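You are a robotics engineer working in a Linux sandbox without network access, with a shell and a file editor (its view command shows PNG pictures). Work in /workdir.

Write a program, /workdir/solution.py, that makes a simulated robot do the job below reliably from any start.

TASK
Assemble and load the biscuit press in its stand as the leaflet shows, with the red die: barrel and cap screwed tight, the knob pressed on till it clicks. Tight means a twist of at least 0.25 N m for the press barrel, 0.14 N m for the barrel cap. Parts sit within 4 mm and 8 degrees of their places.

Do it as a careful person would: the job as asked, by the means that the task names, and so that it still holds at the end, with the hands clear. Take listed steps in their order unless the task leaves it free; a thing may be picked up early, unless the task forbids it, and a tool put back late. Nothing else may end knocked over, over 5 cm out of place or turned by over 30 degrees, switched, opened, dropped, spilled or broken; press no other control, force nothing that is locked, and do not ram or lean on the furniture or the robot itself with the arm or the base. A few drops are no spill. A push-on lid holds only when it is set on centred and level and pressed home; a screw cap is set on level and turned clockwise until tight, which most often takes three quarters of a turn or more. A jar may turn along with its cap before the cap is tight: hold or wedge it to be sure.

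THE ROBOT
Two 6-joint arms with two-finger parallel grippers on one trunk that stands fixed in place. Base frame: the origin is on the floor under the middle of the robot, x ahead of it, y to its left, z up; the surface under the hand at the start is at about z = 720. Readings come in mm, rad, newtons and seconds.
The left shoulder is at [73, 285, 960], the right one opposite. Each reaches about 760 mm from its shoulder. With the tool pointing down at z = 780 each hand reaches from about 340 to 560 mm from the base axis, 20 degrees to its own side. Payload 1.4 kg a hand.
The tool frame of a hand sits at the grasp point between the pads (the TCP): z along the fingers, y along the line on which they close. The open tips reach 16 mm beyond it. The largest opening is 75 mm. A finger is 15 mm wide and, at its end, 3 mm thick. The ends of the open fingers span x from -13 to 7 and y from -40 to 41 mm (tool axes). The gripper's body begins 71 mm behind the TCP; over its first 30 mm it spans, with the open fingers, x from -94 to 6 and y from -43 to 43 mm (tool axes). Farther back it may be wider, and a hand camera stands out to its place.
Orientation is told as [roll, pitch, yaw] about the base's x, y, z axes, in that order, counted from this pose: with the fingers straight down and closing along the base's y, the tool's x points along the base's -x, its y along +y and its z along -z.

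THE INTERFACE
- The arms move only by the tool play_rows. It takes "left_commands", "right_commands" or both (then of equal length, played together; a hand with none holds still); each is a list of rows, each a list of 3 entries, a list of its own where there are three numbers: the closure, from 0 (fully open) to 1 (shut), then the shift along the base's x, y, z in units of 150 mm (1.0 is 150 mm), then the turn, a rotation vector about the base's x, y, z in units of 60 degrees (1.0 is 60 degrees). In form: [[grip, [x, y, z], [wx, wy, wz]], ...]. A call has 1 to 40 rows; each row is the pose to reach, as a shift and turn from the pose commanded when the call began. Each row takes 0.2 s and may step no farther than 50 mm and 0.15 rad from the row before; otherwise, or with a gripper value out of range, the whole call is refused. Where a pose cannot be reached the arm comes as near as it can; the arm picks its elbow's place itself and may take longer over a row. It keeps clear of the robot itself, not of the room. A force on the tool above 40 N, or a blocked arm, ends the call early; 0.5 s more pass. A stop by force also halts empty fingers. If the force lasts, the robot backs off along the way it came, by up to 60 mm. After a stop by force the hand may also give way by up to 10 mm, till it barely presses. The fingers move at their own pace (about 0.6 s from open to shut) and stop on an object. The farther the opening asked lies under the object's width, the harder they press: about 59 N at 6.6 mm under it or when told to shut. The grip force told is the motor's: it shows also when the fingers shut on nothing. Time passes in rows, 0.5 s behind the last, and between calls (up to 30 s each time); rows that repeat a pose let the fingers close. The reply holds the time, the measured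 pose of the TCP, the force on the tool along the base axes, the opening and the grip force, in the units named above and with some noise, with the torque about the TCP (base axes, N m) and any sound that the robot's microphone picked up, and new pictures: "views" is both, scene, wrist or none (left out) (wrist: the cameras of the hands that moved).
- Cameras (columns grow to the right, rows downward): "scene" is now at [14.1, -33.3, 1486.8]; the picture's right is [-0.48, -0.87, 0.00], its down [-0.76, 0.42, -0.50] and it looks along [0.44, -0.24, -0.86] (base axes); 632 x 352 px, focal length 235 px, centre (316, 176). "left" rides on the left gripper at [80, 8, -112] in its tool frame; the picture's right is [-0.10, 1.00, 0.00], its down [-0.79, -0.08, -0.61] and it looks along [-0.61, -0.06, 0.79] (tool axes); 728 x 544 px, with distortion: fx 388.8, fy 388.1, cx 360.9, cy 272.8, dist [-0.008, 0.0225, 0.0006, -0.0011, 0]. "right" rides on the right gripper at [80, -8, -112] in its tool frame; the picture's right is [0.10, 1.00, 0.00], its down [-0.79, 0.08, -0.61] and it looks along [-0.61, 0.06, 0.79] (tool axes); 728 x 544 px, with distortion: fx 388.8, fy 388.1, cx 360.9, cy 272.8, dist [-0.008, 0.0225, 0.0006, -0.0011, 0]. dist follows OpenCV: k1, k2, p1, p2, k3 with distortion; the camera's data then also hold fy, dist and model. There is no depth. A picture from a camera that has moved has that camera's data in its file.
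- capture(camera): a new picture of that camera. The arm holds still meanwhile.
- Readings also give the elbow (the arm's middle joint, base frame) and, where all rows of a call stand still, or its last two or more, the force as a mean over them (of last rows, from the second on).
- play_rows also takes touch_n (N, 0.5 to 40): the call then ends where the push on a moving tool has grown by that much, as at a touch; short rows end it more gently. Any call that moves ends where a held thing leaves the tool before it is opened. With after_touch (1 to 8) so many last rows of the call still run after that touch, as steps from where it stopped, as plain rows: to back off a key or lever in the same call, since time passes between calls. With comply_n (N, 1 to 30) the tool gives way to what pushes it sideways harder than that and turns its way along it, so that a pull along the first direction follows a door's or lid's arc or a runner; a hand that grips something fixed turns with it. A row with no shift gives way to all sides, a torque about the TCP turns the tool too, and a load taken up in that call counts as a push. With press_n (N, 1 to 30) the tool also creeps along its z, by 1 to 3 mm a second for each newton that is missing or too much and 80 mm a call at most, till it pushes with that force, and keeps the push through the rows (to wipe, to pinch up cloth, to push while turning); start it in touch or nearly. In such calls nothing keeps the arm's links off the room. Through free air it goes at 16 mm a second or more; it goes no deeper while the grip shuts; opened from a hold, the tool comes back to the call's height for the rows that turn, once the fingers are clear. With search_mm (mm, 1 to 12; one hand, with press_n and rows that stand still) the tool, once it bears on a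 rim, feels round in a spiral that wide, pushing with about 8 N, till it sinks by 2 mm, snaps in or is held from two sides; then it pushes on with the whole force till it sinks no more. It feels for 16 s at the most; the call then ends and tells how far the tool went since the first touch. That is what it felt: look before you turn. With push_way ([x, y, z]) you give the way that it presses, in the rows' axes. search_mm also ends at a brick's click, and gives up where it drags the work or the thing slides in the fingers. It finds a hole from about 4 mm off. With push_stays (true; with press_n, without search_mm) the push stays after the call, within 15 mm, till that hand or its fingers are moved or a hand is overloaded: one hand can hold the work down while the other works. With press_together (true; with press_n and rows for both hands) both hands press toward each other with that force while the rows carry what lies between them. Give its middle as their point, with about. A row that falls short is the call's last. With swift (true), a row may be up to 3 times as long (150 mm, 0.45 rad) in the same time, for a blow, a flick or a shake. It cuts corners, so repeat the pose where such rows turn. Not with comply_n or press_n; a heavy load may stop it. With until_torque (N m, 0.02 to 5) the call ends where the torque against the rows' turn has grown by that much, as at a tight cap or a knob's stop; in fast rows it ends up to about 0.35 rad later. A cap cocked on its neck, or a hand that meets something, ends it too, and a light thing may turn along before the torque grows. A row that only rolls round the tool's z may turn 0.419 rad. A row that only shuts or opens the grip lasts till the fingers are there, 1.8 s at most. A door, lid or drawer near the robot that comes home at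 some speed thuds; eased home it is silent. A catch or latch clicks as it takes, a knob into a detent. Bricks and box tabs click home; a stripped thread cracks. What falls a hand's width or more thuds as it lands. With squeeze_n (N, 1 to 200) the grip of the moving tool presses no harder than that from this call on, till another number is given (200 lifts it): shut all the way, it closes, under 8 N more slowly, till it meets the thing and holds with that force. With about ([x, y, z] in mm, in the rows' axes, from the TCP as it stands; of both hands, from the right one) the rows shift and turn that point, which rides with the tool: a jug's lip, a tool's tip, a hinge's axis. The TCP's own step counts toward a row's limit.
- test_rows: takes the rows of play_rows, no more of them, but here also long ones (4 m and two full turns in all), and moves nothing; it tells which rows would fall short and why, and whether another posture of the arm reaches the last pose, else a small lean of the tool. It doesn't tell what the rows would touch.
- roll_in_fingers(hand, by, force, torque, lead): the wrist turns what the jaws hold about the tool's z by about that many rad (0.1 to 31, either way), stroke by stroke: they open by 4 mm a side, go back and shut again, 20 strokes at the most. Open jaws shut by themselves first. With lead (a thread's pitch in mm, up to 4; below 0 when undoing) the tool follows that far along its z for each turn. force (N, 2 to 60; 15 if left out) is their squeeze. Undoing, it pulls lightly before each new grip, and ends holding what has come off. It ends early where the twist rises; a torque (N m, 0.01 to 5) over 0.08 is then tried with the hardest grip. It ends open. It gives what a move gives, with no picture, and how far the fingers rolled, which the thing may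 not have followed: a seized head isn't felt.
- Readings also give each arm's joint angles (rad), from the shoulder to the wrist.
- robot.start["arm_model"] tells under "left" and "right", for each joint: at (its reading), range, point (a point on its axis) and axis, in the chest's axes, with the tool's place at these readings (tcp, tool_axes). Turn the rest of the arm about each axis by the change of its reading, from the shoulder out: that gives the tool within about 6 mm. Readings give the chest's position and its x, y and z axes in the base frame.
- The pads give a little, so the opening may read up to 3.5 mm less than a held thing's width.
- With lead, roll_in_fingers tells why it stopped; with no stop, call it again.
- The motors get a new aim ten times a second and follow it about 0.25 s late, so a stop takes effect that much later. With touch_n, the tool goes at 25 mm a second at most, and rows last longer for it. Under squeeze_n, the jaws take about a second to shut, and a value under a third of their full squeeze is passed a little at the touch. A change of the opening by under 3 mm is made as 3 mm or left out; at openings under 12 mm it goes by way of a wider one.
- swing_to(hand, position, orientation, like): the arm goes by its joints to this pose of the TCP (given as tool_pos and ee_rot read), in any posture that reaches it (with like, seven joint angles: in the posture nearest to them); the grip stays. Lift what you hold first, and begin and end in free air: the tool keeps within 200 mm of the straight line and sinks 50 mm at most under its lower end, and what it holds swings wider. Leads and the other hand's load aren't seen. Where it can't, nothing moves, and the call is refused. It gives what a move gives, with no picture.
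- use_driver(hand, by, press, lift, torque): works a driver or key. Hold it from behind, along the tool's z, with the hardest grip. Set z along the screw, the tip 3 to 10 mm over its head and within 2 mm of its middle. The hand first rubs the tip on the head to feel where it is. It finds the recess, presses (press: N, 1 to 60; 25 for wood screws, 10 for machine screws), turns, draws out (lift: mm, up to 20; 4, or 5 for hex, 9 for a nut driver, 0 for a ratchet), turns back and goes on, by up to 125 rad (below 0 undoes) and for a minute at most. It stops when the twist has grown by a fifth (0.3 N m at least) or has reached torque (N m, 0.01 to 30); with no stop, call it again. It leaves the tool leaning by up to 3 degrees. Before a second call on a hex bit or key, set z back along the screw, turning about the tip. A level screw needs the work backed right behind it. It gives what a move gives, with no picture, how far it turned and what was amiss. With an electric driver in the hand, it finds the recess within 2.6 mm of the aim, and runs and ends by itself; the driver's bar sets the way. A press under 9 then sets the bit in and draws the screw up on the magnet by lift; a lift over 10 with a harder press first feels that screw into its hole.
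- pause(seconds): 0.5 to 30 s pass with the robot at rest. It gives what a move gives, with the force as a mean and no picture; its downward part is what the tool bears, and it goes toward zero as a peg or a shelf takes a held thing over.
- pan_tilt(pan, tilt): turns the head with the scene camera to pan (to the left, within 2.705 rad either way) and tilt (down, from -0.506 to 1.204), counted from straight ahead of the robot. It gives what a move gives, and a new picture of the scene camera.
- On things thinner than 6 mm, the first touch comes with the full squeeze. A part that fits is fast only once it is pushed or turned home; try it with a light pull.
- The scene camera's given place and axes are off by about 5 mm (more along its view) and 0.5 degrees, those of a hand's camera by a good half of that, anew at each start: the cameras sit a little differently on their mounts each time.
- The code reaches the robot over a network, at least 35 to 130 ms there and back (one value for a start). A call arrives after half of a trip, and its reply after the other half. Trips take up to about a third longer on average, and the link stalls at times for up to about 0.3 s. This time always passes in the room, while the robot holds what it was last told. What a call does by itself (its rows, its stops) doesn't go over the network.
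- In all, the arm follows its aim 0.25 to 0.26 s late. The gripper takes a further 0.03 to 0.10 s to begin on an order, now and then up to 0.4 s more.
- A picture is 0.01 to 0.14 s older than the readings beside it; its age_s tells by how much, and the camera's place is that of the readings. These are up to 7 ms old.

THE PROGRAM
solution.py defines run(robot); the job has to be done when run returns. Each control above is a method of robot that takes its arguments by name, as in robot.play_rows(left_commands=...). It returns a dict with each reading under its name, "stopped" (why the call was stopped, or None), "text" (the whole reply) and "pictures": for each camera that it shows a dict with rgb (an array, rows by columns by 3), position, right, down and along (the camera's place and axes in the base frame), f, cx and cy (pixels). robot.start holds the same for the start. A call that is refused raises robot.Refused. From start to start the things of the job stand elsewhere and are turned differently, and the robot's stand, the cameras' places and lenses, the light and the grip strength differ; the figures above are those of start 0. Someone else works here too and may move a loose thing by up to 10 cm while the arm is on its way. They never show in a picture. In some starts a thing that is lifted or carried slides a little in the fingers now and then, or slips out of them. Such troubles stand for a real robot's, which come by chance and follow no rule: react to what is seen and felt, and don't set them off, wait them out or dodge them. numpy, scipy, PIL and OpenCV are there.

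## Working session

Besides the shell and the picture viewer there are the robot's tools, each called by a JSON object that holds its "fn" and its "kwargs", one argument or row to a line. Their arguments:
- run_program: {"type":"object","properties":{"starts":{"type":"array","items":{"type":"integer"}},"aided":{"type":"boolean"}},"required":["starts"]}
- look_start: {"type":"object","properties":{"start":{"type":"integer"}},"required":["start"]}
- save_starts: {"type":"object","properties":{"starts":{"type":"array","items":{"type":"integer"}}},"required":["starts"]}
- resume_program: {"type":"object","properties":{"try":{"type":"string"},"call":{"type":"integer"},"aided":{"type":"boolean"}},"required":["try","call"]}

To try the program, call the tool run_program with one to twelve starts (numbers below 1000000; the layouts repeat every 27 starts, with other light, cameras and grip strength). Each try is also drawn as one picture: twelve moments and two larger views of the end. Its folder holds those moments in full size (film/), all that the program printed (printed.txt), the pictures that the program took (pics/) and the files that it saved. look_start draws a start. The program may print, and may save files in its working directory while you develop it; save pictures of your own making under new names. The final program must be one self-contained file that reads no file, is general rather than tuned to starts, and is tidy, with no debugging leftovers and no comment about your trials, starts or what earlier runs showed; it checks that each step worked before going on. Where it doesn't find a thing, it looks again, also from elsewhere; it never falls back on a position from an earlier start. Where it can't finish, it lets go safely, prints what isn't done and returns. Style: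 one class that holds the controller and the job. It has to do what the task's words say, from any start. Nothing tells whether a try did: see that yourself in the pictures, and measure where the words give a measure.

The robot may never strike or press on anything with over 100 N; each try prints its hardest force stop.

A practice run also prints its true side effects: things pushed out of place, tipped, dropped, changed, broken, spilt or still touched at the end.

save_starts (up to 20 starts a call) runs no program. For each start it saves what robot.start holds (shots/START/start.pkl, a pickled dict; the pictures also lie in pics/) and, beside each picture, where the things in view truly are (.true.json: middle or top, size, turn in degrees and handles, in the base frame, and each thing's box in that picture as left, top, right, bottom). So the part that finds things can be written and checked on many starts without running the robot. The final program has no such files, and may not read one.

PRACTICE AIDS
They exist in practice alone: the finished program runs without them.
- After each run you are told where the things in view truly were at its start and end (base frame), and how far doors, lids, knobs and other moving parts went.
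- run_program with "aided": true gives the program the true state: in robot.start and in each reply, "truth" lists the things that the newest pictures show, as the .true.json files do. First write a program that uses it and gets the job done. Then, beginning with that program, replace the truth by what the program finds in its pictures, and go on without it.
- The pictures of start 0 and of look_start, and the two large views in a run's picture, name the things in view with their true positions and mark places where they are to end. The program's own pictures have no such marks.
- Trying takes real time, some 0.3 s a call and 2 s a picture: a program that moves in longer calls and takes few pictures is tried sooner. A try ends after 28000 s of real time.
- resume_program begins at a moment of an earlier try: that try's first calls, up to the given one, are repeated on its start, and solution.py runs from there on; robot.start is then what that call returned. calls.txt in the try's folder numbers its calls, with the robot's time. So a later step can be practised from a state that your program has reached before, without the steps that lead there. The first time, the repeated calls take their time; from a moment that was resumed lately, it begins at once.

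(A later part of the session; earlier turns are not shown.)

```bash
cd /workdir; ls dev dev/src; wc -l dev/src/*
```

```text
dev:
__pycache__
ba.pkl
ba.py
base.py
build.py
cal1.py
ed.py
fake.py
fing.pkl
fing.py
geo.py
harness.py
kerr.py
kerr2.py
kerr3.py
kin.py
lg.sh
logs.py
main.py
ov.py
pl.sh
rl.py
sheet.py
src
t_board.py
t_body.py
t_body2.py
t_dbg.py
t_filter.py
t_find.py
t_inn.py
t_lag.py
t_match.py
t_plan.py
t_rel.py
t_sup.py
truths.py
vis.py
x_body.py
x_far.py
x_kp.py
x_lag.py
x_lim.py
x_pull.py
x_survey.py
x_two.py

dev/src:
1_geometry.py
2_models.py
3_vision.py
4_filter.py
5_finding.py
6_motion.py
7_planning.py
8_job.py
9_run.py
  216 dev/src/1_geometry.py
  182 dev/src/2_models.py
  248 dev/src/3_vision.py
  230 dev/src/4_filter.py
  173 dev/src/5_finding.py
  159 dev/src/6_motion.py
  111 dev/src/7_planning.py
  329 dev/src/8_job.py
    3 dev/src/9_run.py
 1651 total
```

```bash
cd /workdir/dev; cat src/8_job.py; cat x_pull.py; cat harness.py; cat build.py
```

```text
    # ------------------------------------------------------------ handling

    def confirm(self, view, name, doubt):
        """Whether the newest picture shows a thing where it is believed to be, or within this further doubt."""
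        if name in view.seen and not shows(view, name):
            self.loosen(name, doubt)
            if not self.measure(view, name) or not shows(view, name):
                self.loosen(name, -doubt)
        return shows(view, name)

    def inspect(self, hand, name):
        """Take a picture and measure how a part lies in the fingers."""
        self.loosen(name, grip_doubt(self.frames[name], 1.0, 2.0))
        view = self.look(hand)
        self.confirm(view, name, grip_doubt(self.frames[name], 5, 12))
        return view

    def pick(self, name, plan):
        """Take a part as planned; False if it turns out to be elsewhere or is missed."""
        hand, part = plan.hand, JOB[name]
        grasp = inv(self.world(name)) @ plan.frame @ plan.grasp
        self.park(other_hand(hand))
        self.opening[hand] = open_width(name)
        planned = self.world(name) @ grasp
        self.travel(hand, planned @ slide(Z, -BACK_OFF))
        for back in (22, 0):
            view = self.look(hand)
            if not self.confirm(view, name, self.resting_doubt(name, self.frames[name], 5, 6)):
                self.lost.add(name)
                return False
            goal = self.world(name) @ grasp
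            if self.mistaken(view, name) or norm(twist(inv(planned) @ goal) * (1, 1, 1, 60, 60, 60)) > 14:
                self.lift(hand, HOVER)
                return False
            self.glide(hand, goal @ slide(Z, -back), 12, touch_n=15)
        self.look(hand)
        goal = self.world(name) @ grasp
        self.settle(hand, goal, PAD, 1.2, 3)
        if not self.clasp(hand, name, part.squeeze):
            self.let_go(hand, name)
            return False
        self.take(hand, name, inv(self.world(hand)) @ goal @ inv(plan.grasp))
        return True

    def clasp(self, hand, name, squeeze):
        """Shut the fingers; tells whether they have met something as wide as the part."""
        width = self.grip(hand, 0, squeeze_n=squeeze)
        return JOB[name].width - 8 < width < JOB[name].width + 6

    def take(self, hand, name, frame):
        """Note a part as gripped at this pose in the tool, and lift it clear."""
        height = HOVER if self.parents[name] == "board" else JOB[name].entries[0] + 10 - self.height(name)
        axis = frame[:3, 2] * (1, 0, 1) / norm(frame[::2, 2])
        frame = pose(PAD) @ pose(turn=np.cross(frame[:3, 2], axis)) @ pose(-PAD) @ frame
        frame[1, 3] = 0
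        self.believe(name, frame, grip_doubt(frame, 1.2, 2.0), hand)
        self.lift(hand, height)
        self.inspect(hand, name)

    def release(self, hand, name):
        """Stop pushing and open the fingers."""
        self.droop[hand] = np.zeros(6)
        self.glide(hand, self.world(hand))
        self.grip(hand, open_width(name))

    def let_go(self, hand, name, parent="board"):
        """Leave a part where it is and draw the hand away."""
        if self.held(hand):
            self.attach(name, parent, spread(1.5, 1.5))
        self.release(hand, name)
        self.lift(hand, BACK_OFF)

    def set_down(self, hand, name, spots):
        """Put a held part down at the best of these poses."""
        options = [spot @ spin(Z, turn) for spot in spots
                   for turn in (GRASP_TURNS if spot[2, 2] > 0.9 and name != "ring" else np.arange(-4, 5) * 3 * DEG)]
        tools = np.array(options) @ inv(self.frames[name])
        cost = sum(self.strain(hand, slide(Z, height) @ tools, open_width(name), 16, [name]) for height in (4, 25))
        if not np.isfinite(cost.min()):
            if len(spots) > 1:
                raise RuntimeError(f"there is no room to put the {name} down")
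            return self.set_down(hand, name, self.rest_poses(name))
        spot = options[cost.argmin()]
        self.travel(hand, slide(Z, 20) @ spot @ inv(self.frames[name]))
        self.inspect(hand, name)
        self.settle(hand, slide(Z, 5) @ spot @ inv(self.frames[name]), self.frames[name][:3, 3], 1.5, 3)
        self.glide(hand, slide(Z, -3) @ spot @ inv(self.frames[name]), 3)
        self.let_go(hand, name)
        self.loosen(name, self.resting_doubt(name, self.frames[name], 2, 3))
        self.look(hand)

    # ------------------------------------------------------------ fitting

    def height(self, name):
        """Height of a part's foot over the foot of its base."""
        return self.world(name)[2, 3] - self.world(JOB[name].base)[2, 3]

    def aligned(self, name, height, turn):
        """The tool pose that holds a part upright over its base."""
        return self.seat(name, height) @ spin(Z, turn) @ inv(self.frames[name])

    def in_place(self, name):
        """Whether a part lies centred, level and deep enough in the press."""
        part, height = JOB[name], self.height(name)
        centre = carry(inv(self.seat(name, height)) @ self.world(name), MODELS[name].centre[None])[0]
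        return (self.parents[name] == "stand" and norm(centre[:2]) < 3.5 and lean(self.world(name)) < 6 * DEG
                and height < part.rest + 3 and (name != "knob" or self.clicked))

    def stand_moved(self, view):
        """Whether a picture that should show the stand shows neither it nor anything in it."""
        self.confirm(view, "stand", spread((3, 3, 0), (0, 0, 3)))
        fits = [fit for name, fit in view.seen.items() if "stand" in (name, self.parents.get(name))]
        return bool(fits) and not any(fit.good for fit in fits)

    def enter(self, hand, name, turn, entry):
        """Centre a part just over an opening and let it in, lifting it again while it meets the rim."""
        part, trim = JOB[name], np.zeros(3)
        depth = min(5, entry - self.release_height(name) + 1)
        for offset in PECKS:
            self.settle(hand, pose(offset) @ self.aligned(name, entry + 4, turn), self.frames[name][:3, 3], 0.6)
            goal = pose(offset + trim) @ self.aligned(name, entry - depth, turn)
            self.glide(hand, goal, 2)
            if name == "plunger":
                self.bear(hand, goal, 3.0)
            if self.height(name) < entry - 0.45 * depth:
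                return True
            trim -= 0.6 * ((self.world(name) - self.seat(name, 0))[:3, 3] - offset) * (1, 1, 0)
            self.glide(hand, self.aligned(name, entry + 4, turn), 3)
            self.inspect(hand, name)
        return False

    def release_height(self, name):
        """How deep a held part is lowered; one that is left to drop goes as deep as the fingertips allow."""
        part = JOB[name]
        if name not in DROPPED:
            return part.release
        tips = np.insert(TIP_CORNERS + PAD[::2], 1, 0, 1)
        return part.release + part.tip - carry(inv(self.frames[name]), tips)[:, 2].min()

    def insert(self, hand, name):
        """Put a held part into the press; False if it has to be put down and taken anew."""
        part = JOB[name]
        turns = np.array([0, np.pi]) if name == "ring" else GRASP_TURNS
        cost = self.seat_costs(hand, name, spin(Z, turns) @ inv(self.frames[name]))
        if not np.isfinite(cost.min()):
            return False
        turn = turns[cost.argmin()]
        self.travel(hand, self.aligned(name, part.entries[0] + HOVER, turn))
        above = self.inspect(hand, name)
        if self.stand_moved(above):
            self.lost.add("stand")
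            return True
        self.settle(hand, self.aligned(name, part.entries[0] + 7, turn), self.frames[name][:3, 3], 1.0, 2)
        if not shows(self.inspect(hand, name), name) and not shows(above, name):
            self.lift(hand, HOVER)
            return False
        for entry in part.entries:
            if not self.enter(hand, name, turn, entry):
                self.lift(hand, part.entries[0] + HOVER - self.height(name))
                return False
        goal = self.aligned(name, self.release_height(name), turn)
        self.glide(hand, goal, 3)
        if name == "plunger":
            self.push_in(hand, name, goal)
        if name == "knob":
            self.click_on(hand, name, turn)
        self.let_go(hand, name, "stand")
        self.check_seat(hand, name, part.rest, turn)
        return True

    def push_in(self, hand, name, goal):
        """Push the plunger against its friction until it meets the dough."""
        for force in np.arange(1.5, 14, 1.5):
            if self.height(name) > JOB[name].seat + 0.5:
                self.bear(hand, goal, force)

    def click_on(self, hand, name, turn):
        """Press the knob ever harder until it clicks, then bring it back to the height of the loaded press."""
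        level = self.world(JOB[name].base)[2, 3] + JOB[name].seat
        self.sounds.clear()
        for force in np.arange(6, 37, 3):
            self.bear(hand, self.aligned(name, self.height(name), turn), force)
            self.clicked = bool(self.sounds)
            if self.clicked:
                break
        goal = self.aligned(name, JOB[name].seat, turn)
        self.bear(hand, goal)
        for force in np.arange(1.5, 8, 1.5):
            if self.world(name)[2, 3] < level - 1:
                self.bear(hand, goal, -force)

    def check_seat(self, hand, name, height, turn=0.0):
        """Look for a part that has been let go in the press; it counts as lost unless it shows there."""
        self.loosen("stand", spread((0.5, 0.5, 0), (0, 0, 0.5)))
        for roll in (None, 0.6, -0.6):
            expected = inv(self.world("stand")) @ self.seat(name, height) @ spin(Z, turn)
            self.believe(name, expected, spread((0.6, 0.6, 1.5), (0.5, 0.5, 1)), "stand")
            view = self.look(hand) if roll is None else self.look_at(hand, self.world(name)[:3, 3], 260, roll)
            if view and (self.loaded(view) if name == "dough" else self.confirm(view, name, spread((1.5, 1.5, 6), 6))):
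                return
        self.lost.add(name)

    def loaded(self, view):
        """Whether the mouth of the barrel shows the colour of the dough."""
        mouth = carry(self.relative(view.camera, "barrel")[0], rings((6, 100), (13, 100)))
        return sample(view.tints["yellow"] * view.free, project(view, mouth)[None]).mean() > 0.4

    def screw(self, name):
        """Turn a part down its thread, stroke by stroke; True once it is tight at the bottom."""
        part, (hand, stroke) = JOB[name], self.plan_stroke(name)
        # The motors measure a twist well only while the wrist is not bent sideways.
        straight = stroke[abs(self.aim(hand, self.seat(name, part.seat) @ stroke[:-3])[:, 4]).argmin()]
        self.park(other_hand(hand))
        self.opening[hand] = open_width(name)
        self.travel(hand, self.seat(name, self.height(name) + HOVER) @ stroke[0])
        snug = False
        for _ in range(int(8 * 2 * np.pi / STROKE_STEP / len(stroke))):
            if self.stand_moved(self.look(hand)):
                self.lost.add("stand")
                return False
            axis, hold = self.seat(name, self.height(name)), straight if snug else stroke[0]
            self.glide(hand, axis @ hold, 6)
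            self.settle(hand, axis @ hold, PAD, 0.8, 3)
            if not self.clasp(hand, name, 60 if snug else 9):
                break
            stopped = self.tighten(hand, name) if snug else self.wind(hand, axis, stroke)
            turned = bearing(inv(axis) @ self.world(hand) @ inv(hold))
            self.frames[name] = self.frames[name] @ slide(Z, -PITCH * turned / (2 * np.pi))
            self.loosen(name, spread((0.1, 0.1, 0.5), 0.1))
            self.loosen("stand", spread((0.5, 0.5, 0), (0, 0, 1)))
            self.release(hand, name)
            if snug and stopped:
                self.lift(hand, BACK_OFF)
                self.check_seat(hand, name, self.height(name))
                return self.in_place(name) and self.height(name) < (part.rest + part.seat) / 2
            snug = not snug and (stopped or self.height(name) < part.seat + 0.5)
            back = bearing(inv(axis) @ self.world(hand) @ inv(stroke[0])) - snug * bearing(straight @ inv(stroke[0]))
            turns = spin(Z, np.linspace(-back, 0, 12))
            self.follow(hand, self.aim(hand, axis @ turns @ (straight if snug else stroke[0])), 0.8)
        self.let_go(hand, name)
        return False

    def wind(self, hand, axis, stroke):
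        """Take a lightly gripped part through one stroke; True if it resists on the way."""
        angles = np.arange(2 * len(stroke) - 1) * STROKE_STEP / 2
        sink = np.minimum(3, angles / DEG) + PITCH * angles / (2 * np.pi)
        tools = axis @ slide(Z, -sink) @ spin(Z, -angles) @ stroke[0]
        return bool(self.steer(hand, tools, until_torque=0.2)["stopped"])

    def tighten(self, hand, name):
        """Twist a part ever harder while pressing the stand down; True once it stands a surely tight twist."""
        start, wanted = self.world(hand), TIGHT[name] + TWIST_MARGIN
        torque, turned, twists = wanted, 0.0, [0.0]
        for _ in range(14):
            twists.append(self.bear(hand, None, 12.0, torque)[hand + "_moment"][2])
            before, turned = turned, bearing(self.world(hand) @ inv(start))
            if turned - before < 0.6 * DEG and np.mean(twists[-2:]) > wanted:
                return True
            if turned > 15 * DEG:
                break
            torque = min(torque + np.clip(wanted + 0.08 - twists[-1], 0, 0.15), 2.5 * wanted)
        return False

    # ------------------------------------------------------------ the job

    def recover(self, trouble):
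        """After a stop: free the hands, and count what has left the fingers as lost."""
        self.note(self.robot.pause(seconds=1.5))
        for hand in list(self.adrift):
            load = self.held(hand)
            if load and ("left the tool" in trouble or self.reply[hand + "_gripper_width"] < JOB[load].width - 8):
                self.attach(load, "board", spread(1, 1))
                self.lost.add(load)
            if not self.held(hand):
                self.grip(hand, max(self.opening[hand], min(75, self.reply[hand + "_gripper_width"] + 25)))
            self.lift(hand, BACK_OFF)

    def advance(self, name):
        """Take the next step that brings a part to its place; True once it is there and fast."""
        for thing in ("stand", name):
            if thing not in self.things():
                self.locate(thing)
        hand = self.parents[name]
        if hand in SIDE:
            if not self.insert(hand, name):
                self.set_down(hand, name, self.rest_poses(name))
        elif self.in_place(name):
            return name not in TIGHT or self.screw(name)
        else:
            plan = self.plan(name)
            if self.pick(name, plan) and plan.spot is not None:
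                self.set_down(plan.hand, name, [plan.spot])
        return False

    def persist(self, step, *args):
        """Repeat a step until it reports success, recovering from stops on the way."""
        trouble = None
        for _ in range(ATTEMPTS):
            try:
                if trouble:
                    self.recover(trouble)
                trouble = None
                if step(*args):
                    return
            except InterruptedError as stop:
                trouble = str(stop)
        raise RuntimeError(trouble or "it failed at every attempt")

    def withdraw(self):
        """Put down what the hands still hold and take them away."""
        for hand in SIDE:
            if load := self.held(hand):
                self.set_down(hand, load, self.rest_poses(load))
            self.park(hand)
        return True

    def run(self):
        to_do = list(JOB)
        try:
            self.persist(self.survey)
            while to_do:
                self.persist(self.advance, to_do[0])
                to_do.pop(0)
        except (RuntimeError, self.robot.Refused) as trouble:
            print(f"Not fitted: {', '.join(to_do)} ({trouble}).")
        try:
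            self.persist(self.withdraw)
        except (RuntimeError, self.robot.Refused) as trouble:
            print(f"The hands could not be taken clear ({trouble}).")
def body(b):
    job(b, 'knob'); SNAPS.append(('mark', b.robot.n, ('knob',), state(b))); log('MARK', b.robot.n)
    name = 'plunger'; JOB[name].tip = 46; hand, stroke = b.plan_stroke(name); hold = stroke[len(stroke) // 2]
    BiscuitPress.watch = ('stand', 'barrel', 'plunger')
    b.park(other_hand(hand)); b.opening[hand] = 34; b.travel(hand, b.seat(name, b.height(name) + 40) @ hold); b.look(hand)
    axis = b.seat(name, b.height(name)); b.glide(hand, axis @ hold, 6); b.settle(hand, axis @ hold, PAD, 0.8, 3); b.clasp(hand, name, 40)
    z0 = b.world(hand)[2, 3]
    for f in np.arange(1, 10, 0.7):
        b.bear(hand, slide(Z, 2) @ b.world(hand), -f)
        if b.world(hand)[2, 3] > z0 + 12: break
    b.release(hand, name); b.lift(hand, 50); b.look(hand); log('after', tru(b.reply, *b.watch))
    b.park(hand)
# ======================= dev harness =======================
import pickle, time, copy, traceback, os
np.set_printoptions(precision=2, suppress=True, linewidth=220)
LOGF = open('out.txt', 'w', buffering=1)
def log(*a): print(*a, file=LOGF)
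class Tap:
    def __init__(s, r): s.r = r; s.start = r.start; s.Refused = r.Refused; s.calls = [('start', {}, r.start)]; s.n = 0
    def __getattr__(s, name):
        def f(**k):
            t = time.time(); r = getattr(s.r, name)(**k); s.n += 1; s.calls.append((name, k, r))
            o = {a: b for a, b in k.items() if not a.endswith('_commands') and a != 'views'}
            h = next((a[:-9] for a in k if a.endswith('_commands')), None)
            if h and (set(o) - {'touch_n'} or r.get('stopped')):
                extra = [l for l in r['text'].split('\n') if not l.startswith(('t:', 'left_', 'right_', 'chest', 'head pan', 'left joints', 'right joints', 'truth', 'views', 'picture'))]
                log('   #%d' % s.n, h, len(k[h + '_commands']), o, 'F', r[h + '_wrist_force'], 'M', r[h + '_moment'], 'w', r[h + '_gripper_width'], r[h + '_finger_force'], '|', ' '.join(extra)[:400])
            else:
                for l in r.get('text', '').split('\n'):
                    if 'sound' in l or 'heard' in l: log('   #%d' % s.n, l[:200])
            return r
        return f
def state(b): return copy.deepcopy({k: v for k, v in b.__dict__.items() if k not in ('robot', 'reply')})
SNAPS = []
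def brief(a):
    if isinstance(a, np.ndarray): return '%s<%.0f' % (a[:3, 3].round(1), lean(a) / DEG) if a.shape == (4, 4) else str(a.round(1)) if a.size < 7 else 'arr'
    if isinstance(a, (list, tuple)): return '(' + ','.join(brief(x) for x in a[:4]) + ')' if not (a and isinstance(a[0], Record)) else '%d views' % len(a)
    if isinstance(a, Record): return 'R{' + ' '.join('%s=%s' % (k, brief(v)) for k, v in a.__dict__.items() if k in ('hand', 'cost', 'tilt', 'spot', 'support')) + '}'
    return '%.2f' % a if isinstance(a, float) else str(a)
def trace(name, result=False):
    f = getattr(BiscuitPress, name, None)
    if f is None: return
    def g(b, *a, **k):
        if not result: log('#%d t%.0f %s' % (b.robot.n, b.reply['t'], name), *map(brief, a)); SNAPS.append((name, b.robot.n, a, state(b))) if name in CHECKPOINTS else None
        t = time.time(); r = f(b, *a, **k)
        if result: log('#%d t%.0f %s' % (b.robot.n, b.reply['t'], name), *map(brief, a), '->', brief(r), '%.1fs' % (time.time() - t))
        return r
    setattr(BiscuitPress, name, g)
CHECKPOINTS = ('advance', 'survey')
_study = BiscuitPress.study
def study(b, hand, picture, fingers=False):
    pre = state(b); SNAPS.append(('study', b.robot.n, (hand, fingers), pre))
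    v = _study(b, hand, picture, fingers); SNAPS.append(('studied', b.robot.n, (hand, v.eye), state(b)))
    log('   #%d look %s' % (b.robot.n, hand), ' '.join('%s%s:%.2f/%.0f' % ('' if x.good else '!', k.replace(' die', ''), x.support, x.surprise) for k, x in v.seen.items()))
    return v
BiscuitPress.study = study
for n_ in 'survey advance pick insert screw set_down recover locate withdraw check_seat'.split(): trace(n_)
for n_ in 'find plan enter tighten wind'.split(): trace(n_, True)
def miss(b, name):
    e = (b.world(name) @ pose(MODELS[name].centre) - b.seat(name, MODELS[name].centre[2]))[:3, 3]
    return 'xy %s h %.1f lean %.1f' % (e[:2].round(1), b.height(name), lean(b.world(name)) / DEG)
_in_place = BiscuitPress.in_place
def in_place(b, name):
    r = _in_place(b, name)
    if b.parents[name] == 'stand': log('   in_place', name, r, miss(b, name), tru(b.reply, *b.watch))
    return r
BiscuitPress.in_place = in_place
TN = {'stand': 'press stand', 'ring': 'winged nose ring', 'die': 'flower die', 'barrel': 'press barrel', 'dough': 'dough log', 'plunger': 'plunger', 'cap': 'barrel cap', 'knob': 'plunger knob'}
def tru(r, *names):
    T = {x['name']: x for x in r.get('truth', [])}
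    return ' '.join('%s[%.0f %.0f %.0f y%.0f t%.0f]' % (n[:2], *T[TN[n]]['centre'], T[TN[n]]['yaw'], T[TN[n]]['tilt']) for n in names if TN[n] in T)
BiscuitPress.watch = ('stand',)
_advance = BiscuitPress.advance
def advance(b, name):
    BiscuitPress.watch = ('stand', name) + ('plunger',) * (name == 'knob'); return _advance(b, name)
BiscuitPress.advance = advance
_bear = BiscuitPress.bear
def bear(b, hand, goal=None, force=0.0, torque=0.0):
    w0 = b.world(hand); r = _bear(b, hand, goal, force, torque); w = b.world(hand); goal = w0 if goal is None else goal
    log('      #%d bear %.1f %.2f' % (b.robot.n, force, torque), 'F', r[hand + '_wrist_force'], 'M', r[hand + '_moment'], 'off', (w - goal)[:3, 3].round(1), (twist(w @ inv(goal))[3:] / DEG).round(1), 'z %.1f' % w[2, 3], 'dyaw %.2f' % (twist(w @ inv(w0))[5] / DEG), r.get('heard') or '', tru(r, *b.watch))
    return r
BiscuitPress.bear = bear
_send = BiscuitPress.send
def send(b, hand, tools, **k):
    try: return _send(b, hand, tools, **k)
    except InterruptedError as e:
        log('   #%d STOP' % b.robot.n, e, '|', ' < '.join(f.name for f in traceback.extract_stack()[-2::-1] if f.name not in ('g', 'f', '<module>'))[:120]); raise
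BiscuitPress.send = send
def finish(b):
    for n in b.things(): log('end', n, b.parents[n], brief(b.world(n) @ pose(MODELS[n].centre)), brief(b.frames[n]))
    calls = [(n, k, {**r, 'pictures': {c: {a: x for a, x in p.items() if a != 'rgb'} for c, p in (r.get('pictures') or {}).items()}}) for n, k, r in b.robot.calls]
    pickle.dump((calls, SNAPS), open('log.pkl', 'wb'))
def job(b, until=None):
    names = list(JOB)
    if not hasattr(b, 'first'): b.persist(b.survey)
    for name in names[names.index(getattr(b, 'first', 'ring')):names.index(until) if until else None]: b.persist(b.advance, name)
def body(b):
    if hasattr(b, 'first'): job(b); b.persist(b.withdraw)
    else: b.run()
def run(robot):
    tap = Tap(robot)
    if 'RESUME' in globals():
        import base64, zlib
        tap.start, tap.n, a, st = pickle.loads(zlib.decompress(base64.b64decode(RESUME)))
        b = BiscuitPress(tap); b.__dict__.update(st); b.reply = robot.start; b.first = a[0]
        tap.calls = [('start', {}, tap.start)] + [('skip', {}, {})] * (tap.n - 1) + [('resume', {}, {**robot.start, 'pictures': {}})]
    else: b = BiscuitPress(tap)
    try: body(b)
    except Exception: log(traceback.format_exc()); print(traceback.format_exc()[-600:])
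    finally: finish(b)
import glob,sys,os,pickle,base64,zlib
src=''.join(open(f).read() for f in sorted(glob.glob('/workdir/dev/src/[0-9]*.py')))
open('/workdir/dev/main.py','w').write(src)
args=[a for a in sys.argv[1:] if ':' not in a];res=[a for a in sys.argv[1:] if ':' in a]
if args:
    if args[0]!='final': src+='\n\n'+open('/workdir/dev/harness.py').read()+'\n'+''.join(open('/workdir/dev/'+a+'.py').read() for a in args if a!='dev')
    if res:  # RUN:START:CALL -> state at an 'advance' snapshot
        run,start,call=map(int,res[0].split(':'));d=glob.glob('/workdir/runs/%03d_start%d*'%(run,start))[0]
        calls,snaps=pickle.load(open(d+'/log.pkl','rb'));k,n,a,st=[x for x in snaps if x[0] in('advance','mark') and x[1]==call][-1]
        src+='\nRESUME=%r\n'%base64.b64encode(zlib.compress(pickle.dumps((calls[0][2],n,a,st))));print('resume',d,n,a)
    open('/workdir/solution.py','w').write(src)
```

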